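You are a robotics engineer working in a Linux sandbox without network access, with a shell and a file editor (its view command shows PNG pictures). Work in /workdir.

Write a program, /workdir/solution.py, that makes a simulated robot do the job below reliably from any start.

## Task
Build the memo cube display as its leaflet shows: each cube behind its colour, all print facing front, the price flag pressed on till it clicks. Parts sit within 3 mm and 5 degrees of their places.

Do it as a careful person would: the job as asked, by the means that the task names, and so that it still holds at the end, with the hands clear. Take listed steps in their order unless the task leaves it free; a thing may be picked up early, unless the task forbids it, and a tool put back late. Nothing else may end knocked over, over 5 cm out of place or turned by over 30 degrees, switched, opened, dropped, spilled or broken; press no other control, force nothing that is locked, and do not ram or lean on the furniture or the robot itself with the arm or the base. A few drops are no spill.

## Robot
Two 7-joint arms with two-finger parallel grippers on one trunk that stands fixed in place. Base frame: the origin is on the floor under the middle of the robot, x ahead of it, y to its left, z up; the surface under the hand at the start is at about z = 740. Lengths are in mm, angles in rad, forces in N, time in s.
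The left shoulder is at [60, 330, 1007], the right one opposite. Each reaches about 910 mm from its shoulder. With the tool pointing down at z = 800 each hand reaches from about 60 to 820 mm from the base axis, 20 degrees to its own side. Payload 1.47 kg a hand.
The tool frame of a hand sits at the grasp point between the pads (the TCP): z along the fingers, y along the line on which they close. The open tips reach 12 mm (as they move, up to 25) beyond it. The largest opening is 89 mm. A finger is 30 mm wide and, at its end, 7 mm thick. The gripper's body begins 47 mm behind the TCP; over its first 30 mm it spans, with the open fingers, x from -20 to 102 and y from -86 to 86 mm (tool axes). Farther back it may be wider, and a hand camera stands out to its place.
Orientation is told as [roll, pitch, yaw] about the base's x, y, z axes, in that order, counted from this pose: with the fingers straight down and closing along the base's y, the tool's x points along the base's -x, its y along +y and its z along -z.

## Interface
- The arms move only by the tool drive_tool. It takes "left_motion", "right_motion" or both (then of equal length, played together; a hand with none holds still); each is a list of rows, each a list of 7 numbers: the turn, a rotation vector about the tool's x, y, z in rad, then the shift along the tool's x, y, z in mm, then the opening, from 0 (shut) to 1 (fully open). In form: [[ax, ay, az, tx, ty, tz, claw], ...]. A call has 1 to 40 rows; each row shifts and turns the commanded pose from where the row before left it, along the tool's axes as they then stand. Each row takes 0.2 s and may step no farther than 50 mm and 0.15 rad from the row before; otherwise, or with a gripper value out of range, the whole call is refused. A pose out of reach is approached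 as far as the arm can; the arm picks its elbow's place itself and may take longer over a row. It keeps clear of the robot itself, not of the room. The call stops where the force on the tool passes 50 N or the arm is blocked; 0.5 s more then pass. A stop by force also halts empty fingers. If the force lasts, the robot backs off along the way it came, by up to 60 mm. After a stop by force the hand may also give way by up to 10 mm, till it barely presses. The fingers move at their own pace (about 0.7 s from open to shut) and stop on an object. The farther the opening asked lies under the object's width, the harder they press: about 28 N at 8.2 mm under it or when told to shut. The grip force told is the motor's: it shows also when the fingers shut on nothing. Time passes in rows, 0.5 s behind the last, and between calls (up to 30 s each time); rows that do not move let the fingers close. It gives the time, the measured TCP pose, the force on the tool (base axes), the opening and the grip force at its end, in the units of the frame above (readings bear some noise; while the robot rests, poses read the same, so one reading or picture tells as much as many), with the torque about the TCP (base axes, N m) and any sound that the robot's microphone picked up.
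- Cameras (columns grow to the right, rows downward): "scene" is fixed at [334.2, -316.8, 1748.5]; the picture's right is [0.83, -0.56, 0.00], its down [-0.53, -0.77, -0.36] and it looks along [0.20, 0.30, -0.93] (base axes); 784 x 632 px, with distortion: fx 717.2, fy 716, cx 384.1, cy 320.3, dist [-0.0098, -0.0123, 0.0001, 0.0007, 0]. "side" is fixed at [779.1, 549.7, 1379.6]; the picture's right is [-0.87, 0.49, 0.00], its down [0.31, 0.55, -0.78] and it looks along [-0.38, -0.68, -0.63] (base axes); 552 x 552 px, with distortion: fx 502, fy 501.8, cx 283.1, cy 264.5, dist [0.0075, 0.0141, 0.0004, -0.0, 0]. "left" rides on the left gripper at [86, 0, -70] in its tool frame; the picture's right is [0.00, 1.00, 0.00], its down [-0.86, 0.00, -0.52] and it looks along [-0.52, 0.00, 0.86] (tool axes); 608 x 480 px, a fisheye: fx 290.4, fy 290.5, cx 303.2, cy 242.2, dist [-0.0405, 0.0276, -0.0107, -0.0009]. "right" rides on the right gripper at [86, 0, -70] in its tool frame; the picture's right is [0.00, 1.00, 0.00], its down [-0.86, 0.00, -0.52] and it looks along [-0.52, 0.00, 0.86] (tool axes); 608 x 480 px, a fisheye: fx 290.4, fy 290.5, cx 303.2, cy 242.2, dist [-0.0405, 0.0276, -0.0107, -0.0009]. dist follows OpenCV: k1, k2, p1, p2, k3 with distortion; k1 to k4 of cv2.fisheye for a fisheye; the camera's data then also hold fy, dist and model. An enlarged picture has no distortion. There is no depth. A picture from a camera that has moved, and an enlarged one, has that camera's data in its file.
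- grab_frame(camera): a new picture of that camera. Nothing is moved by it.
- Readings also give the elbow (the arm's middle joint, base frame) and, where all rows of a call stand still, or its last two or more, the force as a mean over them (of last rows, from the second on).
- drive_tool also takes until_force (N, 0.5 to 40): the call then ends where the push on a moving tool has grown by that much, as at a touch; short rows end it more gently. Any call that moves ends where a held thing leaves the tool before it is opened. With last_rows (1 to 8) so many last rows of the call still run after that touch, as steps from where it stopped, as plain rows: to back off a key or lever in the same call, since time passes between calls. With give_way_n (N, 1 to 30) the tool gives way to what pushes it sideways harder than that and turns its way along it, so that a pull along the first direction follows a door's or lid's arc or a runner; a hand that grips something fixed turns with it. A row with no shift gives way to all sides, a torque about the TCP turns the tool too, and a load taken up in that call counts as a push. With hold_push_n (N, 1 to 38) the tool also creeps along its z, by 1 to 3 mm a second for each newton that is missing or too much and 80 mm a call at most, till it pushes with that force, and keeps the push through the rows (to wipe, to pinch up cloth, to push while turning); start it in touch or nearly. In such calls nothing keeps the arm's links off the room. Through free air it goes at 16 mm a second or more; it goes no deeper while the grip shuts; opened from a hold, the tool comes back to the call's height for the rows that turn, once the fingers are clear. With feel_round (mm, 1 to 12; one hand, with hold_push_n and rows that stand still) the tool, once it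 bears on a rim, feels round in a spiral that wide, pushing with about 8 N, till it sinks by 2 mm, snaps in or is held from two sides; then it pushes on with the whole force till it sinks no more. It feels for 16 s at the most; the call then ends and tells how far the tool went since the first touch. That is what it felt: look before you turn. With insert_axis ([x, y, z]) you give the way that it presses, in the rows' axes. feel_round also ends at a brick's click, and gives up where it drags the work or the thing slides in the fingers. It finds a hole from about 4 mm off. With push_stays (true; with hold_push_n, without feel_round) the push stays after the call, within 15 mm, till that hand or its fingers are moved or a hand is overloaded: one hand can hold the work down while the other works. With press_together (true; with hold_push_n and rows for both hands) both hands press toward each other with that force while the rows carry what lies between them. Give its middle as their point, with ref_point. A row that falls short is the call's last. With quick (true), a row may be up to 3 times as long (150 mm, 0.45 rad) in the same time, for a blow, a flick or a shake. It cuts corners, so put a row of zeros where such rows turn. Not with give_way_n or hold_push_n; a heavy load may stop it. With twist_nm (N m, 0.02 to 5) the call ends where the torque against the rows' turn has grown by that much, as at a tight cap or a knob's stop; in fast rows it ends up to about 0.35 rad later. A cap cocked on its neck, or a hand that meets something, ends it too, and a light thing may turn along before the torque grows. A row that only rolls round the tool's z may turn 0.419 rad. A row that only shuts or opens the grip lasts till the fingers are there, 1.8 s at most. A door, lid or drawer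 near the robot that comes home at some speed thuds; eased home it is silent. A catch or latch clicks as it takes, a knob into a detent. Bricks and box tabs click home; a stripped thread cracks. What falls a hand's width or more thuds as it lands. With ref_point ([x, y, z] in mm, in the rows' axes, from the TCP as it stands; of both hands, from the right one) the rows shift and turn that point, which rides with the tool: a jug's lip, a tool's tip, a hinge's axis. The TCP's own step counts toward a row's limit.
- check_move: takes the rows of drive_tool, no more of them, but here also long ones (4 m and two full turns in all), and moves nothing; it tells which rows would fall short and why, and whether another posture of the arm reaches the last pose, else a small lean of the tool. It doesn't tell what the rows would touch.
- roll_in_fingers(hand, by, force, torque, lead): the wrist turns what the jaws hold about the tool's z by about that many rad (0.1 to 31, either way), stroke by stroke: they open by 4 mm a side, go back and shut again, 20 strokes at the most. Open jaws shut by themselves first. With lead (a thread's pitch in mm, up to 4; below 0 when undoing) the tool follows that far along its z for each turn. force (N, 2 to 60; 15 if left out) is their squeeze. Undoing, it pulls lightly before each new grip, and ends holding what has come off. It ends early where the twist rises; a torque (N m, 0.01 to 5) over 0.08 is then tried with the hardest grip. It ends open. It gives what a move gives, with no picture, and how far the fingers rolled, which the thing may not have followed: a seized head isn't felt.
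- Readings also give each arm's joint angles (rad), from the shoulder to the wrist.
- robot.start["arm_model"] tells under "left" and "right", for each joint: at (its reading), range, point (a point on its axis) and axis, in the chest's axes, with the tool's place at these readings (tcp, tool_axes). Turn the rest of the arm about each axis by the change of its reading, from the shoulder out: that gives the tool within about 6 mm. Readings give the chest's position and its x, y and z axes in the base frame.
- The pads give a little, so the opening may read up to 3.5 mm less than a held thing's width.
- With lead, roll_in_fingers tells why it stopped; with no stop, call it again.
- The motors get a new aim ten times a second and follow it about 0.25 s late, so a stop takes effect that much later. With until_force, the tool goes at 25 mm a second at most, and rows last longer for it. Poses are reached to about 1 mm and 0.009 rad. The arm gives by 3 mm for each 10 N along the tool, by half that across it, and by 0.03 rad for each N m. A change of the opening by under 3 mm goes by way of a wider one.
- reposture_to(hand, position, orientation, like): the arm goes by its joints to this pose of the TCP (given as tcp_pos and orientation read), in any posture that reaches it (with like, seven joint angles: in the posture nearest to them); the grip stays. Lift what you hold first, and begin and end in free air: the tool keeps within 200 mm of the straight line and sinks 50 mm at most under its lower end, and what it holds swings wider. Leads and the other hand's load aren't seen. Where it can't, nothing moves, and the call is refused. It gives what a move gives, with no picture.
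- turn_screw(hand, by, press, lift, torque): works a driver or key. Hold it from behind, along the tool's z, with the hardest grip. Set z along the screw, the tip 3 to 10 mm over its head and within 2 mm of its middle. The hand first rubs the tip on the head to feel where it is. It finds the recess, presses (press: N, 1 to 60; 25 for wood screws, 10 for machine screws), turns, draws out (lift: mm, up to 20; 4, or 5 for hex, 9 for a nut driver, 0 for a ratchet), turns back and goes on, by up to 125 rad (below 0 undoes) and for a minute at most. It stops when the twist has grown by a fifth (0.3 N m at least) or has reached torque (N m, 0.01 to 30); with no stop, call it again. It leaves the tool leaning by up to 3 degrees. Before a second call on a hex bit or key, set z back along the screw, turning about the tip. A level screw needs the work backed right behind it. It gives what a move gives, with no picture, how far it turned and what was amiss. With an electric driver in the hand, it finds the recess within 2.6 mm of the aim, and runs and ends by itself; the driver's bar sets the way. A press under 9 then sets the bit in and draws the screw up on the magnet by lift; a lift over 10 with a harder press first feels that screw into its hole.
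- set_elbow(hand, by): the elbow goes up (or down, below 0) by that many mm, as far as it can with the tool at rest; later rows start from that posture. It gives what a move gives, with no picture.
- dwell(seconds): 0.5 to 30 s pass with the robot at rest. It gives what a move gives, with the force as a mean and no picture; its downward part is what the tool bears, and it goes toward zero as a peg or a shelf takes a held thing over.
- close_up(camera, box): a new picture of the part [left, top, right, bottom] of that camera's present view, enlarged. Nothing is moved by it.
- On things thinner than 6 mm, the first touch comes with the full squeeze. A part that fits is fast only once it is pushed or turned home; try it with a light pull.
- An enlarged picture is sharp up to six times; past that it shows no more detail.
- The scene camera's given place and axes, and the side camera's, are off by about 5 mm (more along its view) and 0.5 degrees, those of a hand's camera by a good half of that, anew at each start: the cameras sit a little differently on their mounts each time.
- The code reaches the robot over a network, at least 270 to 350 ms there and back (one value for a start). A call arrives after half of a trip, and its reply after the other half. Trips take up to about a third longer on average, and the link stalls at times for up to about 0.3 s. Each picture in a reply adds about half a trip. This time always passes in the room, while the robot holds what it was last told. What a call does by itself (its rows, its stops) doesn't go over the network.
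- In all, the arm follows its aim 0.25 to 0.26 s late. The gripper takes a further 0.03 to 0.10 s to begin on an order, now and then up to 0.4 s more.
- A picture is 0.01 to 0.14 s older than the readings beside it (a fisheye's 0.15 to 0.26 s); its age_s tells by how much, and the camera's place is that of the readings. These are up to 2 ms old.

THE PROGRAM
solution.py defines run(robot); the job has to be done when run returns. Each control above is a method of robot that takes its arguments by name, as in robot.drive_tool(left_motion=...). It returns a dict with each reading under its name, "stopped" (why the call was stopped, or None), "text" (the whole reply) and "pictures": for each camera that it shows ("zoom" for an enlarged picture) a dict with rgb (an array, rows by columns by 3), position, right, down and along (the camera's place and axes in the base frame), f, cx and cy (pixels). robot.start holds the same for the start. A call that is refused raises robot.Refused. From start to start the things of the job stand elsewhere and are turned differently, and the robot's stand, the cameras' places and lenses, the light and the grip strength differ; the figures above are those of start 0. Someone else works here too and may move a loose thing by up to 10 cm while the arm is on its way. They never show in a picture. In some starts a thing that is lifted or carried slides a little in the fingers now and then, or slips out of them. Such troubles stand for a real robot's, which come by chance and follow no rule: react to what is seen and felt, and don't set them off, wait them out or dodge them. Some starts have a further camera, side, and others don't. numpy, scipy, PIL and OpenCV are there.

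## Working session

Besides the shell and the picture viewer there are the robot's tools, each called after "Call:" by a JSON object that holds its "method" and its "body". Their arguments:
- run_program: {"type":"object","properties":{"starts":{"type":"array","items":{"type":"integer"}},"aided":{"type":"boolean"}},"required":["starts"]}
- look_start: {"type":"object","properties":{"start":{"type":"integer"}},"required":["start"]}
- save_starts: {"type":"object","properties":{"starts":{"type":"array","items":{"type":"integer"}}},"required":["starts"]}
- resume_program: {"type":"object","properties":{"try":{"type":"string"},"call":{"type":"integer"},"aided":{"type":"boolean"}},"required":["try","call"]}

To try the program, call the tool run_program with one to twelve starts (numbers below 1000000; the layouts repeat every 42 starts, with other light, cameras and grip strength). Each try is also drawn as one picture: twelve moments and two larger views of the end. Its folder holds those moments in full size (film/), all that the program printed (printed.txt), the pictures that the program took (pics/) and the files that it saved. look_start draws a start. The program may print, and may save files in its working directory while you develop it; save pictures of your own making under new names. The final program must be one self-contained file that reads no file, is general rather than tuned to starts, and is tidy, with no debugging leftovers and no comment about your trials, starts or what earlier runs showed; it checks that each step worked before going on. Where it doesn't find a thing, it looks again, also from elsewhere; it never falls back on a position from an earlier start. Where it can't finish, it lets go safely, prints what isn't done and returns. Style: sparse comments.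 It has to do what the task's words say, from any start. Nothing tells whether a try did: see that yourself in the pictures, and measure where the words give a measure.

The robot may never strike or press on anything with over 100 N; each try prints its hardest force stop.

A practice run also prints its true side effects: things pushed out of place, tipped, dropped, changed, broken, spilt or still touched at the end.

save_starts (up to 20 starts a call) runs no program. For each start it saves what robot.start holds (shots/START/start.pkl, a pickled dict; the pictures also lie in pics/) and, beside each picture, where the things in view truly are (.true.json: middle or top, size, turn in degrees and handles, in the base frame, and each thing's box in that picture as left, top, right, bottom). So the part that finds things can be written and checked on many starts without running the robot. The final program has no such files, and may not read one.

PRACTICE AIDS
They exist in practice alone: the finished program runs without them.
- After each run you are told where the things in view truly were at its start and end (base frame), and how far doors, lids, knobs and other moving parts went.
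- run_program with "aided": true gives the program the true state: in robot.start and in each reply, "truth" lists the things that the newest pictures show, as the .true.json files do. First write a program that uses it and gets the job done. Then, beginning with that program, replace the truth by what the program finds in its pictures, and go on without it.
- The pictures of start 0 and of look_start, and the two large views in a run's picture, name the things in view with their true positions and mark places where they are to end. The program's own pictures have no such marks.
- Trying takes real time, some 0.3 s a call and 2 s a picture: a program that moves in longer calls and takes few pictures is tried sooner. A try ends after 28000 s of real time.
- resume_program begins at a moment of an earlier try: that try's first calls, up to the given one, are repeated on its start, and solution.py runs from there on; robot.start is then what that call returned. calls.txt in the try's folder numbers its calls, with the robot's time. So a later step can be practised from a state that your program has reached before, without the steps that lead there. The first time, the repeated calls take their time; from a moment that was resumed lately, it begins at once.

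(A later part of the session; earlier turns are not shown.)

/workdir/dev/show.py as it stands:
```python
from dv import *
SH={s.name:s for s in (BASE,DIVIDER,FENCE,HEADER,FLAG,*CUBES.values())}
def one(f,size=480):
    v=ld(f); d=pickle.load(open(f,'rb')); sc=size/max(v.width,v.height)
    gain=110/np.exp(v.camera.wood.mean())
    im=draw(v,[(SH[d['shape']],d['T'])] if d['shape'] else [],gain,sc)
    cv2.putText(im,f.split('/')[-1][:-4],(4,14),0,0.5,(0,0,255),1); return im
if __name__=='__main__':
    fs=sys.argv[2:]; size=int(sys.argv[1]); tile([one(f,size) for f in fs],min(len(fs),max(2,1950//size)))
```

```bash
cd /workdir && echo "-- 8"; dev/lg 019_start8 190 | grep -A30 "==== yellow" | head -34; echo "-- 15"; dev/lg 019_start15 190 | grep -A30 "==== flag" | tail -18;  echo "-- 10"; dev/lg 019_start10 190 | grep -B17 -A8 "did not go"; for s in 4 6 8 10 12 14 15 23 37; do dev/lg 019_start$s | tail -1; done
```

```text
-- 8
[211] ==== yellow cube 387
[219] facing yellow cube [0.09 0.09 0.08 0.38]
[219] inspect yellow cube 0.59 err [0.3, -0.5, -0.1] 0 tilt 0
[220] options [((2.2), 'l', [0.0, 0.0, 51.0], (-0.0)), ((2.4), 'l', [0.0, 0.0, 57.0], (-0.0)), ((3.7), 'l', [-3.0, 0.0, 52.0], (-0.0))]
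[222] check 0.97 [0.95 0.18 0.23] [-0.21 -0.46  0.03]
[227] check 0.78 [ 0.43  0.18 -0.19] [-0.03  0.04  0.16]
[228] grip 50.8 28.0 [0.3 0.  0.6] [-1.14  0.89 -0.26] [ 0.29 -0.17  0.  ]
[229] carry 880
[231] base left 0.93 0.91 [-0.23  0.14 -0.01] [0.02 0.09 0.02]
[232] in hand 0.8 [0.21 0.83 0.06] [ 0.08  0.01 -0.1 ] err [0.2, -1.3, 0.1] 0 tilt 0
[236]   peck (0, 0) [[0.2, -1.5, 26.6], [0.2, -1.3, 26.7]] False [-0.22 -0.36 -1.  ] [-0.01 -0.01 -0.02] 
[238]   peck (0, 0) [[-0.0, -1.2, 20.2], [-0.0, -1.1, 20.3]] False [ 0.33 -0.54 -1.2 ] [-0.05 -0.07 -0.02] 
[240]   peck (0, 0) [[-0.1, -0.4, 17.8], [-0.1, -0.3, 17.9]] True [-0.81 -0.91  1.  ] [-0.03  0.04 -0.  ] 
[242]   peck (0.8, 0) [[1.4, -0.7, 17.7], [1.4, -0.5, 17.8]] True [ 0.77 -0.64  1.5 ] [-0.07 -0.03  0.02] 
[244]   peck (-0.8, 0) [[-0.1, 0.3, 17.7], [-0.1, 0.4, 17.9]] True [ 2.16 -0.    1.1 ] [-0.04 -0.06 -0.06] 
[246]   peck (0, 0.8) [[-0.1, 0.6, 17.8], [-0.1, 0.8, 17.7]] True [ 0.73 -0.03 -0.3 ] [-0.04  0.02 -0.01] 
[248]   peck (0, -0.8) [[1.3, -0.9, 17.5], [1.3, -0.8, 17.5]] True [ 1.04 -0.06  2.4 ] [-0.02 -0.01  0.06] 
[250]   peck (1.6, 0) [[1.3, -1.5, 17.5], [1.3, -1.4, 17.4]] True [0.06 0.63 1.  ] [-0.05  0.03  0.03] 
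[252]   peck (-1.6, 0) [[-0.3, 0.7, 17.8], [-0.3, 0.6, 18.0]] True [1.79 1.55 0.7 ] [ 0.01 -0.07  0.  ] 
[254]   peck (0.8, 1) [[0.3, 1.0, 17.5], [0.3, 0.9, 17.5]] True [-0.87  0.21  1.8 ] [-0.03 -0.01 -0.02] 
[256]   peck (-0.8, -1) [[0.5, -1.2, 17.6], [0.5, -1.1, 17.6]] True [-0.24  0.56  0.9 ] [-0.07 -0.02  0.04] 
[258]   peck (-0.8, 1) [[0.0, 1.1, 17.7], [0.0, 1.0, 17.7]] True [0.44 0.31 1.6 ] [-0.08  0.02  0.01] 
[260]   peck (0.8, -1) [[1.5, -0.9, 17.4], [1.5, -0.9, 17.4]] True [ 1.28 -0.21  0.6 ] [-0.05 -0.    0.04] 
[260] TROUBLE the yellow cube did not go in
[260] carry 815
[262] base left 0.85 0.89 [-0.33 -0.22 -0.13] [-0.    0.03  0.01]
[263] in hand 0.85 [ 0.54 -0.91 -1.1 ] [-0.1   0.09 -0.12] err [-0.1, -0.9, -0.4] -0 tilt 0
[266]   peck (0, 0) [[0.2, 0.3, 26.5], [0.2, 0.2, 26.5]] False [-0.51 -0.02 -1.7 ] [ 0.    0.03 -0.01] 
[268]   peck (0, 0) [[0.4, 1.0, 22.2], [0.4, 0.8, 22.2]] True [ 0.05 -1.53  0.1 ] [-0.03 -0.01 -0.02] 
[270]   peck (0.8, 0) [[0.2, 0.2, 21.8], [0.2, 0.0, 21.8]] True [ 0.02 -0.51 -0.1 ] [ 0.02 -0.01 -0.02] 
[272]   peck (0, 0) [[0.5, 0.4, 16.6], [0.5, 0.2, 16.6]] True [ 1.45 -1.81  1.51] [-0.18 -0.04  0.03] 
--
[332] ==== yellow cube 605
[345] facing yellow cube [0.38 0.1  0.09 0.08]
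-- 15
[406] board 0.78 [0.77 0.07 0.17] [-0.12  0.05 -0.04]
[410]   peck (0, 0) [[-0.9, -0.1, 6.5], [-0.9, 0.0, 6.6]] False [ 0.2  -0.09  0.2 ] [-0.02 -0.01 -0.04] 
[412]   peck (0, 0) [[-3.0, 4.6, 2.2], [-3.0, 4.9, 2.4]] False [-2.31 -1.78 24.2 ] [-0.05 -0.24 -0.01] 
[414]   peck (0.8, 0) [[1.6, 1.6, -4.3], [1.6, 1.9, -4.2]] False [-2.39  0.04 18.1 ] [-0.05  0.28  0.  ] 
[414] TROUBLE the flag met no seat
[414] carry 890
[416] base right 0.8 0.79 [ 0.24 -0.6   0.24] [-0.02 -0.01 -0.22]
[417] base left 0.69 0.79 [ 0.4  -1.1  -0.15] [ 0.02 -0.01 -0.15]
[418] in hand 0.53 [0.1  0.08 3.18] [-0.12  1.19  0.05] err [-0.0, -4.5, -2.9] 0 tilt 4
[418] board 0.25 [-0.04  0.02  0.03] [-0.    0.    0.07]
[422]   peck (0, 0) [[-0.8, -0.0, 18.0], [-0.8, 0.2, 18.0]] True [ 0.08 -1.8   2.4 ] [-0.21 -0.28  0.09] 
[424]   peck (0.8, 0) [[-1.0, 0.4, 18.4], [-1.0, 0.6, 18.1]] True [ 1.19 -2.06  2.69] [-0.25 -0.26  0.06] 
[426]   peck (-0.8, 0) [[-1.5, 0.0, 18.8], [-1.5, 0.2, 18.1]] True [ 0.42 -0.49  2.1 ] [-0.22 -0.24  0.05] 
[428]   peck (0, 0.8) [[-1.7, -1.5, 5.1], [-1.8, -1.5, 3.6]] True [0.59 0.22 0.3 ] [-0.11  0.07  0.07] 
[430]   peck (0, 0) [[2.8, 1.1, -1.6], [2.8, 1.0, -3.8]] True [ 1.13 -0.76  1.8 ] [-0.19  0.22  0.06] 
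[435] base right 0.84 0.82 [0.06 0.11 0.11] [-0.17 -0.03  0.03]
[436] base left 0.84 0.75 [ 0.28 -1.32 -0.15] [ 0.01  0.05 -0.14]
[436] placed 0.69 [-0.12  0.45  0.39] [ 0.67 -0.84  0.81] err [-0.5, 1.0, 0.7] 1 tilt 0
-- 10
[98] post 1.2 [ 394.  159. 1027.] -1.57 31
[101] base right 0.97 0.97 [-0.27  0.04  0.13] [ 0.05 -0.02  0.  ]
[102] base left 0.97 0.9 [0.38 0.02 0.47] [-0.09 -0.06  0.1 ]
[103] in hand 0.79 [-0.13  0.07 -4.24] [ 0.26 -0.83  0.1 ] err [-0.1, 0.1, 1.1] -0 tilt 1
[107]   peck (0, 0) [[1.2, -0.4, 23.4], [1.2, -0.4, 23.0]] False [-0.46 -0.54  0.5 ] [ 0.02  0.02 -0.01] 
[109]   peck (0, 0) [[-0.1, -0.4, 5.5], [-0.1, -0.3, 5.1]] False [ 0.71 -0.14  0.6 ] [ 0.03  0.02 -0.01] 
[111]   peck (0, 0) [[-0.1, -0.6, 3.4], [-0.1, -0.6, 3.2]] True [-0.02  0.3   0.4 ] [-0.02 -0.02  0.01] 
[113]   peck (0.8, 0) [[-0.9, -0.6, 3.5], [-0.9, -0.6, 3.3]] True [ 1.27  0.5  -0.2 ] [ 0.03 -0.03 -0.03] 
[115]   peck (-0.8, 0) [[0.3, -0.4, 3.6], [0.3, -0.4, 3.3]] True [ 0.11  1.21 -0.  ] [ 0.05 -0.01  0.02] 
[117]   peck (0, 0.8) [[-0.6, -0.6, 3.5], [-0.6, 0.0, 3.3]] True [0.03 0.91 0.1 ] [ 0.03 -0.03 -0.04] 
[119]   peck (0, -0.8) [[-0.3, -0.1, 3.5], [-0.3, -0.7, 3.1]] True [0.94 2.18 0.3 ] [0.07 0.03 0.04] 
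[121]   peck (1.6, 0) [[-0.8, -0.4, 3.6], [-0.8, -0.2, 3.4]] True [0.98 0.28 0.7 ] [ 0.01  0.   -0.01] 
[123]   peck (-1.6, 0) [[0.2, -0.7, 3.4], [0.2, -0.5, 3.1]] True [-0.77  0.85  1.3 ] [ 0.01  0.09 -0.02] 
[125]   peck (0.8, 1) [[-0.8, -0.4, 3.5], [-0.8, 0.2, 3.6]] True [ 1.04  0.78 -0.5 ] [ 0.02  0.   -0.02] 
[127]   peck (-0.8, -1) [[-0.1, 0.2, 3.3], [-0.1, -0.5, 3.3]] True [-0.41  1.47  0.2 ] [0.05 0.04 0.01] 
[129]   peck (-0.8, 1) [[-0.2, -0.6, 3.6], [-0.2, 0.4, 3.4]] True [-0.45  0.67 -0.2 ] [-0.    0.01 -0.1 ] 
[131]   peck (0.8, -1) [[-0.9, -0.0, 3.3], [-0.9, -0.7, 3.4]] True [2.56 3.21 2.59] [0.14 0.01 0.05] 
[131] TROUBLE the divider did not go in
[131] carry 815
[133] base right 0.98 0.98 [-1.4  -0.31 -0.2 ] [ 0.02 -0.    0.05]
[134] base left 0.97 0.91 [0.57 0.46 0.45] [-0.1  -0.06  0.09]
[135] in hand 0.76 [ 0.75  0.61 -3.23] [ 0.09 -0.07  0.11] err [-1.3, -0.6, -0.1] 0 tilt 0
[139]   peck (0, 0) [[1.8, 0.3, 21.7], [1.8, 0.0, 21.7]] False [ 0.71 -0.05  0.1 ] [0.01 0.   0.01] 
[141]   peck (0, 0) [[-0.0, 0.0, 4.9], [-0.0, -0.4, 4.9]] False [-0.62  4.16 -0.91] [ 0.07 -0.02 -0.03] 
[143]   peck (0, 0) [[-0.3, 0.0, 1.6], [-0.3, -0.1, 1.8]] True [0.46 0.54 1.  ] [ 0.03 -0.01 -0.02] 
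[146] base right 0.97 0.97 [ 0.18  0.32 -0.16] [ 0.02 -0.03 -0.02]
[478] placed 0.5 [0.34 0.17 2.37] [-1.11 -0.    0.48] err [1.3, 3.8, 2.1] 1 tilt 2
[538] placed 0.53 [ 0.86 -0.76 -1.77] [1.74 1.36 0.37] err [2.7, -0.4, -1.9] 1 tilt 2
[735] placed 0.7 [-0.83 -0.1   0.48] [0.02 0.21 0.08] err [1.0, 0.7, 0.6] 0 tilt 0
[457] placed 0.74 [0.32 0.29 0.02] [ 0.33 -0.46  0.56] err [-0.2, -0.6, 0.5] 0 tilt 0
[399] placed 0.76 [-0.19  0.1   0.31] [ 0.45 -0.48  0.09] err [0.6, -0.0, 0.3] 0 tilt 0
[419] placed 0.82 [0.7  0.01 0.35] [-0.11 -0.67  0.4 ] err [-0.8, -0.0, 0.9] 0 tilt 0
[436] placed 0.69 [-0.12  0.45  0.39] [ 0.67 -0.84  0.81] err [-0.5, 1.0, 0.7] 1 tilt 0
[417] placed 0.73 [-0.43  0.24  0.25] [ 0.36 -0.37  0.39] err [0.4, -0.9, 0.0] 0 tilt 0
[398] placed 0.8 [ 0.17 -0.65  1.44] [ 0.9  -0.3  -0.06] err [0.4, 0.4, 0.5] 0 tilt 0
```

```bash
cd /workdir && ls runs/019_start24/v34[01]* runs/019_start40/v16[0-2]* runs/019_start8/v23[12]* runs/019_start8/v26[23]*; python3 dev/show.py 620 runs/019_start24/v341*held* runs/019_start24/v351*held* runs/019_start40/v162*inspect* runs/019_start8/v231*base* runs/019_start8/v262*base*
```

```text
runs/019_start24/v340_106_base.pkl
runs/019_start24/v341_107_base.pkl
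runs/019_start24/v341_108_held.pkl
runs/019_start40/v162_058_inspect.pkl
runs/019_start40/v162_059_inspect.pkl
runs/019_start8/v231_075_base.pkl
runs/019_start8/v232_076_held.pkl
runs/019_start8/v262_077_base.pkl
runs/019_start8/v263_078_held.pkl
```

View /workdir/out/a.png

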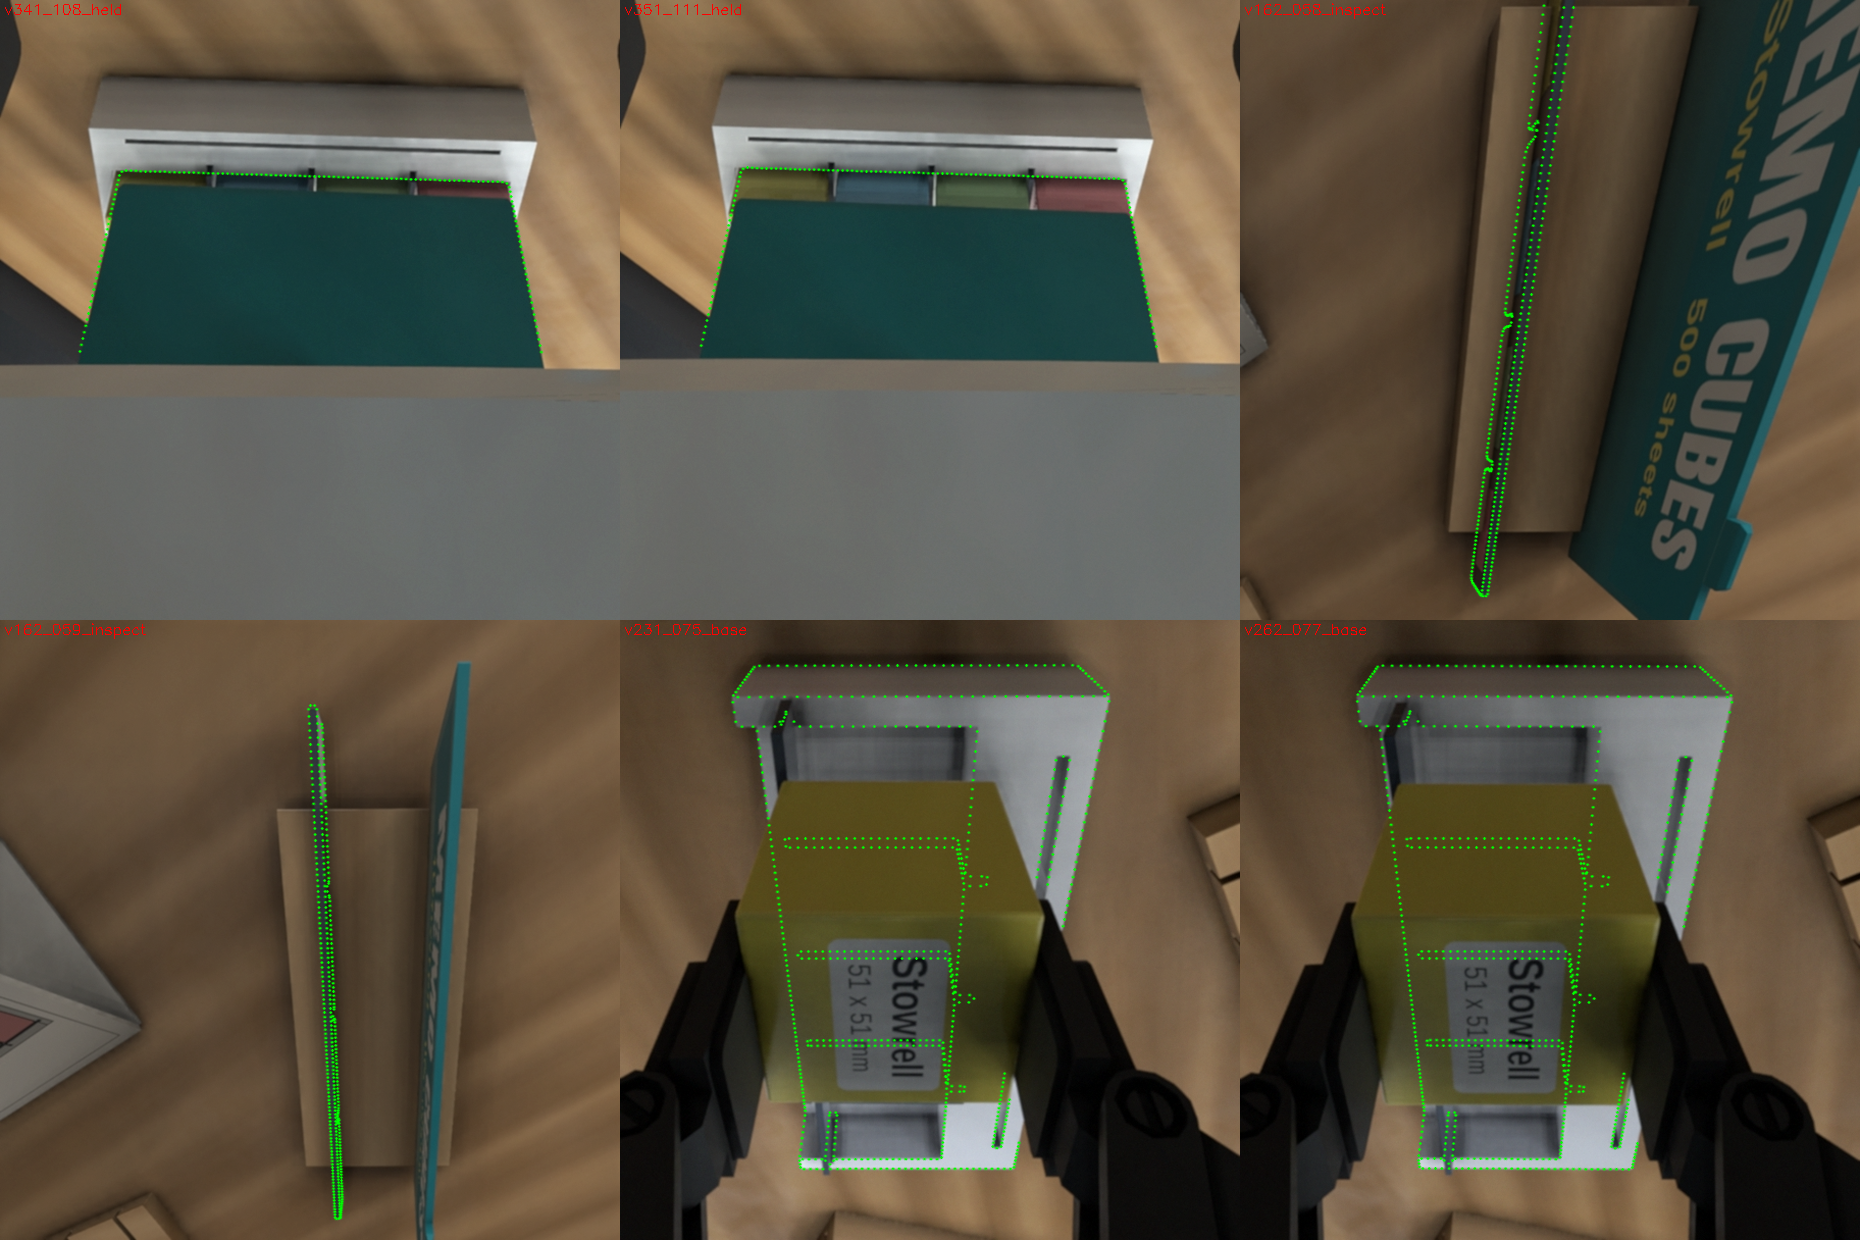

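```bash
cd /workdir && dev/lg 019_start8 190 | awk '/==== fence/,/==== blue/' | grep -vE "peck \((0.8|-0.8|1.6|-1.6|0, 0.8|0, -0.8)|check|carry|facing" | cut -c1-170 | sed -n '1,16p;34,110p'
```

```text
[159] ==== fence 299
[167] inspect fence 0.92 err [0.6, 0.0, -0.0] -0 tilt 0
[167] patches (0, 1, 2, 3) [[0.04, 0.87, 0.47, 0.77], [0.91, 0.07, 0.48, 0.81], [0.41, 0.43, 0.02, 0.68], [0.81, 0.83, 0.74, 0.07]]
[168] options [((7.0), 'r', [109.0, 0.0, 36.0], (-0.0)), ((8.0), 'r', [111.0, 0.0, 35.0], (-0.0)), ((8.0), 'l', [109.0, 0.0, 36.0], (-0.0))]
[178] grip 3.1 25.2 [ 0.1 -0.5  0.5] [-0.18 -0.87  0.12] [ 0.1  -0.15 -0.1 ]
[180] post 1.7 [270.  64. 987.] -0.26 41
[182] base right 0.96 0.98 [-0.24  0.13 -0.11] [-0.02 -0.08 -0.08]
[183] base left 0.92 0.85 [-0.38 -0.12 -0.24] [-0.04  0.01  0.11]
[184] in hand 0.64 [0.66 0.46 1.16] [ 0.12 -0.45 -0.  ] err [-0.1, -0.1, 1.4] 0 tilt 0
[190]   peck (0, 0) [[-0.6, 0.7, 20.4], [-0.9, 1.1, 31.2]] False [ 0.22 -0.05 -0.1 ] [-0.02 -0.05  0.05] 
[192]   peck (0, 0) [[-1.1, -0.8, 21.7], [-1.1, 0.1, 25.2]] True [-0.17  0.27 -0.  ] [ 0.    0.02 -0.01] 
[208] press 19.2 [-0.4 -1.   0.9]
[210] base right 0.95 0.97 [ 0.67  0.96 -0.05] [-0.03 -0.04  0.43]
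[211] base left 0.84 0.87 [-0.78 -0.23  0.02] [ 0.04 -0.04  0.01]
[211] placed 0.34 [-0.12 -0.11 -7.65] [-1.44  2.96 -0.08] err [-0.8, -5.7, -23.6] 1 tilt 5
[211] ==== yellow cube 387
[301]   peck (0, 0) [[0.0, 0.7, 25.3], [0.0, 0.9, 25.2]] False [-0.14 -0.24 -2.  ] [ 0.01 -0.01  0.02] 
[303]   peck (0, 0) [[0.3, 0.6, 18.8], [0.3, 0.5, 18.7]] False [ 0.75 -1.36 -2.8 ] [-0.05 -0.03 -0.05] 
[305]   peck (0, 0) [[0.7, 1.1, 16.9], [0.7, 0.9, 16.7]] True [-0.27 -0.99  2.1 ] [-0.11  0.03 -0.02] 
[325] TROUBLE the yellow cube did not go in
[329] TROUBLE the yellow cube was put back
[332] ==== yellow cube 605
[345] inspect yellow cube 0.84 err [0.2, -0.4, 0.0] 0 tilt 0
[346] options [((0.6), 'l', [0.0, 0.0, 51.0], (-0.0)), ((1.5), 'l', [0.0, 0.0, 57.0], (-0.0)), ((2.8), 'l', [0.0, 0.0, 62.0], (-0.0))]
[354] grip 50.6 27.4 [0.1 0.3 0.4] [0.48 0.43 0.97] [-0.23 -0.17  0.05]
[357] base left 0.85 0.88 [-0.18  1.    0.32] [ 0.   -0.03 -0.41]
[358] in hand 0.86 [ 0.86  0.24 -0.34] [-0.41  0.22 -0.17] err [-0.5, -0.7, 0.3] -0 tilt 0
[362]   peck (0, 0) [[0.9, 1.6, 27.3], [0.9, 1.5, 27.4]] False [ 0.24  0.27 -0.1 ] [0.   0.02 0.01] 
[364]   peck (0, 0) [[1.1, 0.1, 21.3], [1.1, 0.0, 21.4]] False [ 0.78 -0.63 -0.8 ] [ 0.   -0.01  0.05] 
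[366]   peck (0, 0) [[1.3, 0.7, 18.7], [1.3, 0.5, 18.7]] True [-1.84 -0.47  0.3 ] [-0.13  0.08 -0.04] 
[386] TROUBLE the yellow cube did not go in
[388] base left 0.88 0.89 [-0.47  0.19 -0.3 ] [ 0.02  0.01 -0.2 ]
[389] in hand 0.88 [-0.05 -0.09 -0.99] [-0.03 -0.05  0.07] err [-0.1, -0.6, -0.8] -0 tilt 0
[395]   peck (0, 0) [[-0.9, -0.2, 23.6], [-0.9, -0.4, 23.8]] False [ 0.37 -0.22 -1.4 ] [-0.01  0.01  0.01] 
[397]   peck (0, 0) [[0.3, -0.7, 19.4], [0.3, -0.8, 19.6]] False [ 1.99  0.72 -0.9 ] [ 0.02 -0.1   0.06] 
[399]   peck (0, 0) [[0.5, 0.3, 18.4], [0.5, 0.1, 18.4]] True [-1.36  0.48  1.3 ] [-0.1   0.04 -0.02] 
[419] TROUBLE the yellow cube did not go in
[421] base left 0.85 0.92 [-0.16 -0.11 -0.02] [ 0.    0.01 -0.03]
[422] in hand 0.83 [-0.22 -0.11  0.39] [-0.03  0.07 -0.15] err [-0.4, -1.0, -0.3] 0 tilt 0
[428]   peck (0, 0) [[-0.1, 1.6, 26.8], [-0.1, 1.7, 27.0]] False [-0.2   0.36 -0.4 ] [-0.03  0.    0.02] 
[430]   peck (0, 0) [[-0.2, 2.1, 22.9], [-0.2, 2.3, 22.9]] False [-1.11 -0.9   2.6 ] [0.07 0.1  0.01] 
[432]   peck (0, 0) [[0.2, 2.1, 22.1], [0.2, 1.9, 22.2]] True [-0.7  -1.31  1.3 ] [ 0.   -0.02  0.01] 
[452] TROUBLE the yellow cube did not go in
[456] TROUBLE the yellow cube was put back
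[459] ==== yellow cube 814
[473] inspect yellow cube 0.57 err [-0.3, -0.9, -0.3] -0 tilt 0
[474] options [((0.6), 'l', [0.0, 0.0, 51.0], (-0.0)), ((1.5), 'l', [0.0, 0.0, 57.0], (-0.0)), ((2.8), 'l', [0.0, 0.0, 62.0], (-0.0))]
[481] grip 50.8 27.2 [ 0.  -0.4 -0.9] [ 0.69  0.56 -1.54] [0.29 0.   0.02]
[484] base left 0.86 0.91 [-0.23 -0.11  0.14] [0.   0.   0.01]
[485] in hand 0.81 [ 0.71  0.3  -0.04] [ 0.02  0.04 -0.01] err [-0.2, -0.7, -0.1] 0 tilt 0
[489]   peck (0, 0) [[0.5, 0.6, 26.4], [0.5, 0.4, 26.4]] False [ 0.2  -0.78 -1.2 ] [0.02 0.   0.  ] 
[491]   peck (0, 0) [[0.2, 0.5, 18.8], [0.2, 0.3, 18.9]] False [ 1.45 -1.59 -0.89] [-0.05 -0.08  0.02] 
[493]   peck (0, 0) [[0.1, 0.7, 16.3], [0.1, 0.5, 16.2]] True [ 1.02 -0.35  0.8 ] [-0.13  0.03 -0.  ] 
[513] TROUBLE the yellow cube did not go in
[515] base left 0.89 0.9 [-0.26 -0.39 -0.27] [-0.01 -0.    0.01]
[516] in hand 0.82 [-0.34 -0.71 -0.48] [ 0.02 -0.29  0.03] err [-0.1, -0.8, -0.1] 0 tilt 0
[520]   peck (0, 0) [[-0.2, 0.6, 26.2], [-0.2, 0.4, 26.0]] False [-0.58 -0.56  0.3 ] [ 0.02 -0.05  0.01] 
[522]   peck (0, 0) [[-0.1, 0.3, 21.9], [-0.1, 0.2, 21.7]] True [-0.04 -0.63 -1.3 ] [-0.    0.02 -0.01] 
[524]   peck (0, 0) [[-0.2, 0.2, 16.0], [-0.2, 0.0, 15.8]] True [-0.38 -0.92  0.3 ] [-0.03  0.05 -0.01] 
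[537] base left 0.91 0.91 [-0.57  0.77  0.21] [ 0.   -0.02 -0.28]
[537] placed 0.82 [-0.25 -0.57  0.61] [-0.71  1.6   0.  ] err [-0.7, 0.4, 1.0] 0 tilt 0
[537] ==== blue cube 940
```

View /workdir/runs/019_start8/film.png

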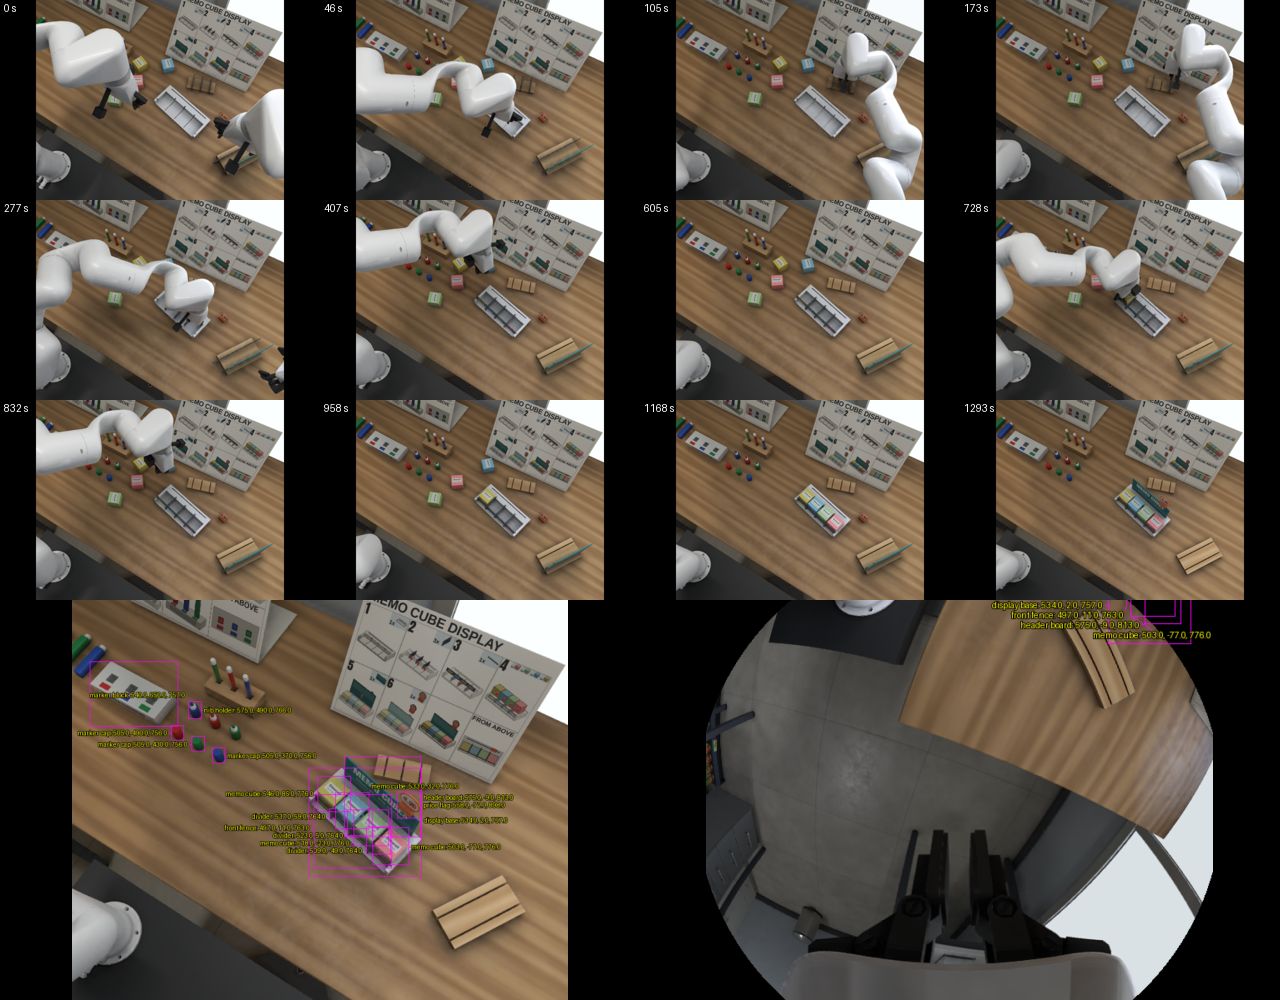

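```bash
cd /workdir && dev/lg 019_start8 190 | awk '/==== fence/,/==== yellow/' | tail -17; for d in runs/019_start*; do echo $d; dev/lg ${d#runs/} | awk '/==== fence/,/press/' | grep -E "peck|press|in hand" | cut -c1-130; done | grep -v "^runs/019_start8" | head -70; python3 dev/show.py 620 runs/019_start8/v184*held* runs/019_start8/v211*after*
```

```text
[180] post 1.7 [270.  64. 987.] -0.26 41
[182] base right 0.96 0.98 [-0.24  0.13 -0.11] [-0.02 -0.08 -0.08]
[183] base left 0.92 0.85 [-0.38 -0.12 -0.24] [-0.04  0.01  0.11]
[184] in hand 0.64 [0.66 0.46 1.16] [ 0.12 -0.45 -0.  ] err [-0.1, -0.1, 1.4] 0 tilt 0
[190]   peck (0, 0) [[-0.6, 0.7, 20.4], [-0.9, 1.1, 31.2]] False [ 0.22 -0.05 -0.1 ] [-0.02 -0.05  0.05] 
[192]   peck (0, 0) [[-1.1, -0.8, 21.7], [-1.1, 0.1, 25.2]] True [-0.17  0.27 -0.  ] [ 0.    0.02 -0.01] 
[194]   peck (0.8, 0) [[-1.4, 0.4, 23.3], [-1.4, 1.3, 25.7]] True [-0.27 -0.17  0.8 ] [-0.   -0.04  0.04] 
[196]   peck (-0.8, 0) [[-1.2, 0.2, 23.1], [-1.2, -0.6, 20.1]] True [-0.42 -0.82  0.5 ] [-0.01 -0.05  0.02] 
[198]   peck (0, 0.8) [[-1.1, -0.6, 24.0], [-1.2, 0.2, 20.5]] True [-0.07 -0.12  0.7 ] [-0.03 -0.01 -0.01] 
[200]   peck (0, -0.8) [[-3.1, -1.4, 24.6], [-3.1, -0.5, 19.9]] True [-1.14 -0.38  0.2 ] [-0.01 -0.   -0.04] 
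[202]   peck (1.6, 0) [[-2.5, -1.6, 23.6], [-2.5, 0.5, 20.1]] True [-1.45 -2.93  0.  ] [-0.07 -0.02 -0.02] 
[204]   peck (-1.6, 0) [[-3.6, -0.2, 26.2], [-3.7, -1.1, 19.5]] False [-4.07  0.66  2.5 ] [-0.02  0.1  -0.03] 
[208] press 19.2 [-0.4 -1.   0.9]
[210] base right 0.95 0.97 [ 0.67  0.96 -0.05] [-0.03 -0.04  0.43]
[211] base left 0.84 0.87 [-0.78 -0.23  0.02] [ 0.04 -0.04  0.01]
[211] placed 0.34 [-0.12 -0.11 -7.65] [-1.44  2.96 -0.08] err [-0.8, -5.7, -23.6] 1 tilt 5
[211] ==== yellow cube 387
runs/019_start10
[213] in hand 0.73 [ 2.02  0.08 -8.68] [-0.18 -5.22 -0.1 ] err [0.2, -0.1, 0.8] -0 tilt 5
[217]   peck (0, 0) [[0.2, -0.0, 21.0], [0.0, 0.4, 30.4]] False [-0.51  0.16  0.5 ] [ 0.   -0.01 -0.01] 
[219]   peck (0, 0) [[0.2, -0.5, 16.7], [0.2, 0.1, 17.2]] False [ 0.64 -1.76  0.1 ] [-0.01 -0.04  0.02] 
[224] press -1.0 [-1.9 -0.7  6.4]
runs/019_start11
runs/019_start12
[182] in hand 0.72 [-0.75  0.32  0.67] [-0.13 -0.05 -0.07] err [0.8, -0.1, 0.6] -0 tilt 0
[188]   peck (0, 0) [[1.2, -2.5, 23.2], [1.1, -1.1, 30.8]] False [0.06 0.27 1.7 ] [-0.    0.34  0.01] 
[190]   peck (0, 0) [[0.4, -0.2, 17.2], [0.4, -0.4, 17.8]] False [-2.09  0.7   0.9 ] [0.02 0.1  0.01] 
[194] press -1.7 [-1.5 -1.6  4.5]
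runs/019_start14
[178] in hand 0.89 [ 0.51 -0.44  0.33] [-0.22 -0.03 -0.02] err [0.4, 0.1, 0.2] 0 tilt 1
[182]   peck (0, 0) [[-0.6, -1.2, 21.7], [-0.3, -0.4, 32.0]] False [-0.18  0.31 -1.1 ] [-0.   -0.   -0.03] 
[184]   peck (0, 0) [[-0.6, -0.7, 17.3], [-0.6, -1.5, 18.9]] False [ 0.72 -0.12  0.7 ] [-0.01  0.21 -0.02] 
[188] press -0.2 [ 0.1 -0.3  2.2]
runs/019_start15
[193] in hand 0.71 [-0.54  0.05  1.02] [-0.04 -0.18 -0.18] err [-0.0, -0.3, 1.4] -0 tilt 0
[199]   peck (0, 0) [[0.5, -0.1, 22.0], [0.3, -0.2, 31.2]] False [ 1.49  0.26 -0.3 ] [ 0.   -0.02 -0.  ] 
[201]   peck (0, 0) [[0.2, -0.8, 16.0], [0.2, -0.5, 17.2]] True [-4.35  1.24 -0.1 ] [ 0.03  0.05 -0.04] 
[205] press 0.3 [0.5 0.2 1.5]
runs/019_start23
[180] in hand 0.85 [-0.67  0.21  0.01] [ 0.15 -0.14 -0.05] err [0.1, 0.4, 0.7] 0 tilt 0
[186]   peck (0, 0) [[-0.9, 0.6, 23.2], [-1.1, 0.9, 33.2]] False [ 0.29 -0.12 -0.4 ] [-0.   -0.02  0.04] 
[188]   peck (0, 0) [[0.7, 1.6, 17.1], [0.7, 0.9, 18.2]] False [ 0.16 -2.82  0.19] [-0.11 -0.01  0.05] 
[192] press -0.5 [-0.5  0.3  3.1]
runs/019_start24
[177] in hand 0.68 [-0.15  0.8   0.39] [-0.    0.1  -0.14] err [0.8, -0.0, 1.1] 0 tilt 0
[181]   peck (0, 0) [[-0.4, 0.3, 23.2], [-0.6, -0.2, 32.7]] False [ 0.09 -0.53  0.1 ] [-0.01 -0.01  0.02] 
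[183]   peck (0, 0) [[-0.6, -0.1, 17.8], [-0.6, -0.1, 18.9]] False [ 0.9   0.44 -0.2 ] [-0.04  0.02  0.  ] 
[187] press -2.3 [0.1 0.  0.3]
runs/019_start37
[178] in hand 0.78 [0.61 0.54 0.3 ] [ 0.15 -0.33 -0.02] err [0.1, 0.2, -0.4] -0 tilt 0
[184]   peck (0, 0) [[-0.1, 1.2, 23.3], [-0.2, 0.4, 31.1]] False [ 0.59 -0.48  1.  ] [ 0.02  0.36 -0.  ] 
[186]   peck (0, 0) [[-0.2, -0.1, 15.4], [-0.2, -0.5, 17.8]] False [-1.17 -0.8   1.5 ] [-0.04 -0.02  0.  ] 
[190] press -0.1 [-0.2 -0.4 -0.1]
runs/019_start4
[180] in hand 0.83 [-0.45  0.47 -0.13] [ 0.12 -0.14  0.02] err [-0.3, -0.1, -0.0] -0 tilt 0
[185]   peck (0, 0) [[2.0, 0.6, 22.8], [1.8, 1.2, 32.6]] False [-0.32  0.43  0.  ] [ 0.   -0.05  0.01] 
[187]   peck (0, 0) [[-0.5, -0.1, 19.7], [-0.5, -1.1, 24.4]] True [ 2.22 -0.98  0.7 ] [-0.01 -0.01  0.01] 
[189]   peck (0.8, 0) [[-1.6, 0.7, 19.2], [-1.6, 0.1, 16.2]] False [ 1.07 -0.14 -0.8 ] [-0.    0.05  0.04] 
[193] press -1.2 [-0.1 -1.2  0.1]
runs/019_start40
[177] in hand 0.66 [-0.49 -0.6  -0.26] [-0.07  0.06  0.  ] err [0.3, -0.8, 0.4] -180 tilt 0
[183]   peck (0, 0) [[0.5, -1.4, 21.3], [0.8, -0.1, 31.6]] False [-0.4  -0.04  1.1 ] [ 0.   -0.25 -0.03] 
[185]   peck (0, 0) [[0.7, -0.7, 16.0], [0.7, 0.1, 18.0]] False [-0.33  1.28  0.5 ] [ 0.01 -0.29 -0.01] 
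[189] press 0.5 [0.2 0.6 1.9]
runs/019_start6
[179] in hand 0.68 [ 0.09 -0.31  0.33] [-0.11 -0.36  0.  ] err [-0.1, -0.1, 0.8] 0 tilt 0
[183]   peck (0, 0) [[1.3, -0.1, 20.0], [1.1, 0.1, 30.2]] False [ 0.08  0.41 -0.8 ] [-0.01 -0.02 -0.  ] 
[185]   peck (0, 0) [[0.7, -0.9, 17.1], [0.7, -0.0, 19.1]] True [ 0.15  1.26 -0.5 ] [ 0.01 -0.    0.01] 
[189] press 0.5 [-2.3 -1.8  5.7]
[184] in hand 0.64 [0.66 0.46 1.16] [ 0.12 -0.45 -0.  ] err [-0.1, -0.1, 1.4] 0 tilt 0
[190]   peck (0, 0) [[-0.6, 0.7, 20.4], [-0.9, 1.1, 31.2]] False [ 0.22 -0.05 -0.1 ] [-0.02 -0.05  0.05] 
[192]   peck (0, 0) [[-1.1, -0.8, 21.7], [-1.1, 0.1, 25.2]] True [-0.17  0.27 -0.  ] [ 0.    0.02 -0.01] 
[194]   peck (0.8, 0) [[-1.4, 0.4, 23.3], [-1.4, 1.3, 25.7]] True [-0.27 -0.17  0.8 ] [-0.   -0.04  0.04] 
[196]   peck (-0.8, 0) [[-1.2, 0.2, 23.1], [-1.2, -0.6, 20.1]] True [-0.42 -0.82  0.5 ] [-0.01 -0.05  0.02] 
[198]   peck (0, 0.8) [[-1.1, -0.6, 24.0], [-1.2, 0.2, 20.5]] True [-0.07 -0.12  0.7 ] [-0.03 -0.01 -0.01] 
[200]   peck (0, -0.8) [[-3.1, -1.4, 24.6], [-3.1, -0.5, 19.9]] True [-1.14 -0.38  0.2 ] [-0.01 -0.   -0.04] 
[202]   peck (1.6, 0) [[-2.5, -1.6, 23.6], [-2.5, 0.5, 20.1]] True [-1.45 -2.93  0.  ] [-0.07 -0.02 -0.02] 
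[204]   peck (-1.6, 0) [[-3.6, -0.2, 26.2], [-3.7, -1.1, 19.5]] False [-4.07  0.66  2.5 ] [-0.02  0.1  -0.03] 
[208] press 19.2 [-0.4 -1.   0.9]
```

View /workdir/out/a.png

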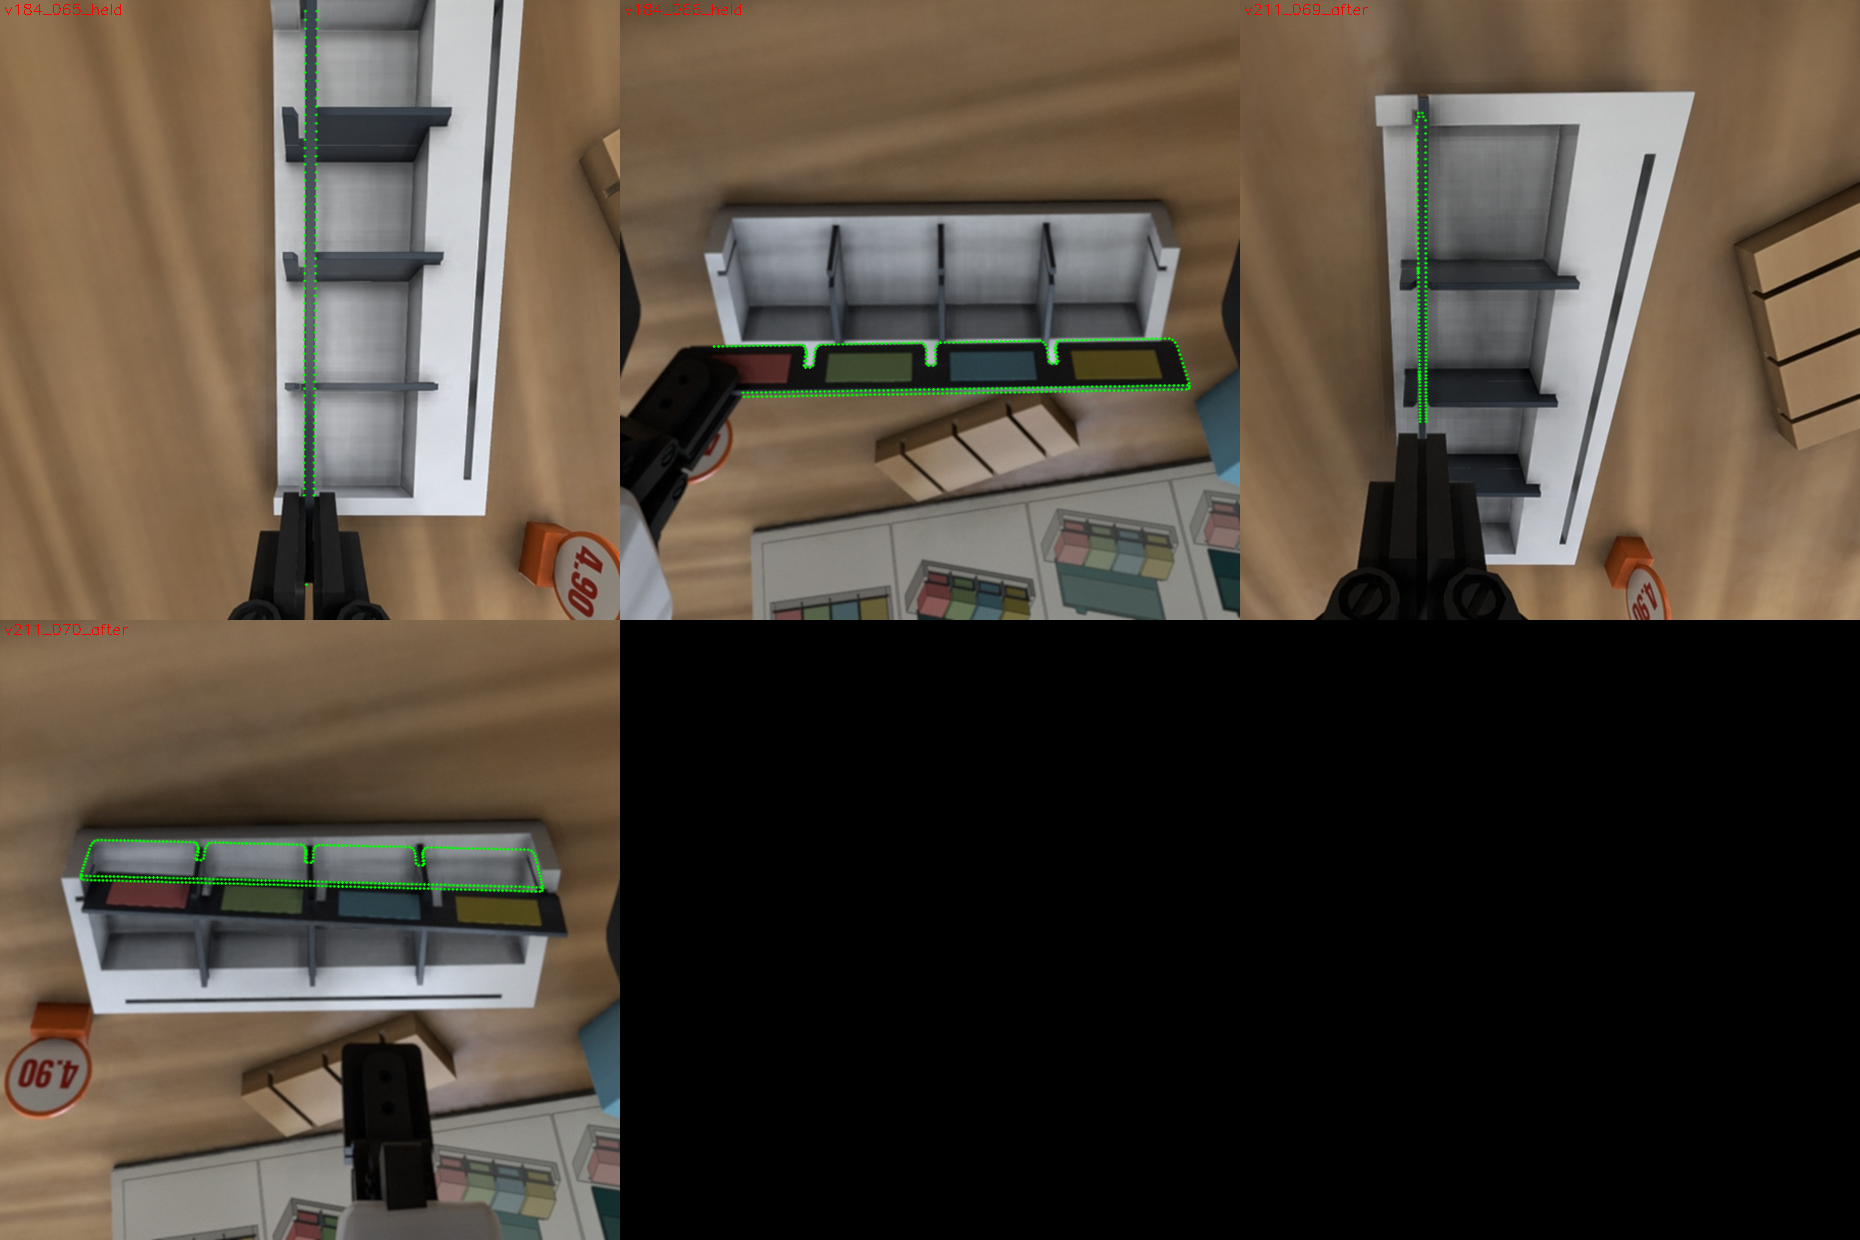

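```bash
cd /workdir && python3 dev/show.py 480 runs/019_start6/v466*held* runs/019_start15/v406*held* runs/019_start4/v478*after* runs/019_start4/v4[45]*held*; dev/lg 019_start4 | tail -8; grep -A8 "peck.*snap" runs/019_start4/log.txt | cut -c1-150
```

```text
[461] board 0.91 [0.07 0.36 0.36] [-0.56  0.01 -0.14]
[467]   peck (0, 0) [[-0.3, 0.6, 10.5], [-0.3, 0.5, 10.2]] True [ 0.85 -0.09  0.8 ] [0.02 0.01 0.02] 
[469]   peck (0.8, 0) [[0.0, 2.1, 10.5], [0.0, 2.0, 10.2]] True [-0.47 -0.95 -0.31] [ 0.02  0.03 -0.03] 
[471]   peck (-0.8, 0) [[0.1, 0.3, 7.4], [0.1, 0.2, 7.1]] False [-0.65 -0.68 -0.61] [ 0.   -0.01  0.02] 
[473]   peck (0, 0) [[-0.7, -2.5, 0.1], [-0.7, -2.6, 0.5]] False [ 6.    2.32 20.22] [ 0.48  0.09 -0.08] heard: snap
[477] base right 0.81 0.68 [-0.25 -0.01  0.05] [ 0.07 -0.05  0.08]
[478] base left 0.8 0.86 [ 0.32 -0.5   0.1 ] [ 0.03 -0.01 -0.12]
[478] placed 0.5 [0.34 0.17 2.37] [-1.11 -0.    0.48] err [1.3, 3.8, 2.1] 1 tilt 2
[473]   peck (0, 0) [[-0.7, -2.5, 0.1], [-0.7, -2.6, 0.5]] False [ 6.    2.32 20.22] [ 0.48  0.09 -0.08] heard: snap
[474]   settle [-0.7  -0.23 -0.1 ] [-5.8  8.7 -0.1]
[477] base right 0.81 0.68 [-0.25 -0.01  0.05] [ 0.07 -0.05  0.08]
[478] base left 0.8 0.86 [ 0.32 -0.5   0.1 ] [ 0.03 -0.01 -0.12]
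[478] placed 0.5 [0.34 0.17 2.37] [-1.11 -0.    0.48] err [1.3, 3.8, 2.1] 1 tilt 2
[479]   at l [ 300.  520. 1080.] -2.59 [-0.28 -0.61 -0.27  2.24 -0.16  1.5  -2.43]
[480]   at r [ 300. -520. 1080.] -2.63 [-2.58  0.98  2.43  2.2  -0.58  1.75 -1.94]Traceback (most recent call last):
  File "/workdir/dev/show.py", line 9, in <module>
    fs=sys.argv[2:]; size=int(sys.argv[1]); tile([one(f,size) for f in fs],min(len(fs),max(2,1950//size)))
                                                  ~~~^^^^^^^^
  File "/workdir/dev/show.py", line 4, in one
    v=ld(f); d=pickle.load(open(f,'rb')); sc=size/max(v.width,v.height)
  File "/workdir/dev/dv.py", line 24, in ld
    d=pickle.load(open(f,'rb')); v=View.__new__(View)
                  ~~~~^^^^^^^^
FileNotFoundError: [Errno 2] No such file or directory: 'runs/019_start4/v4[45]*held*'
```

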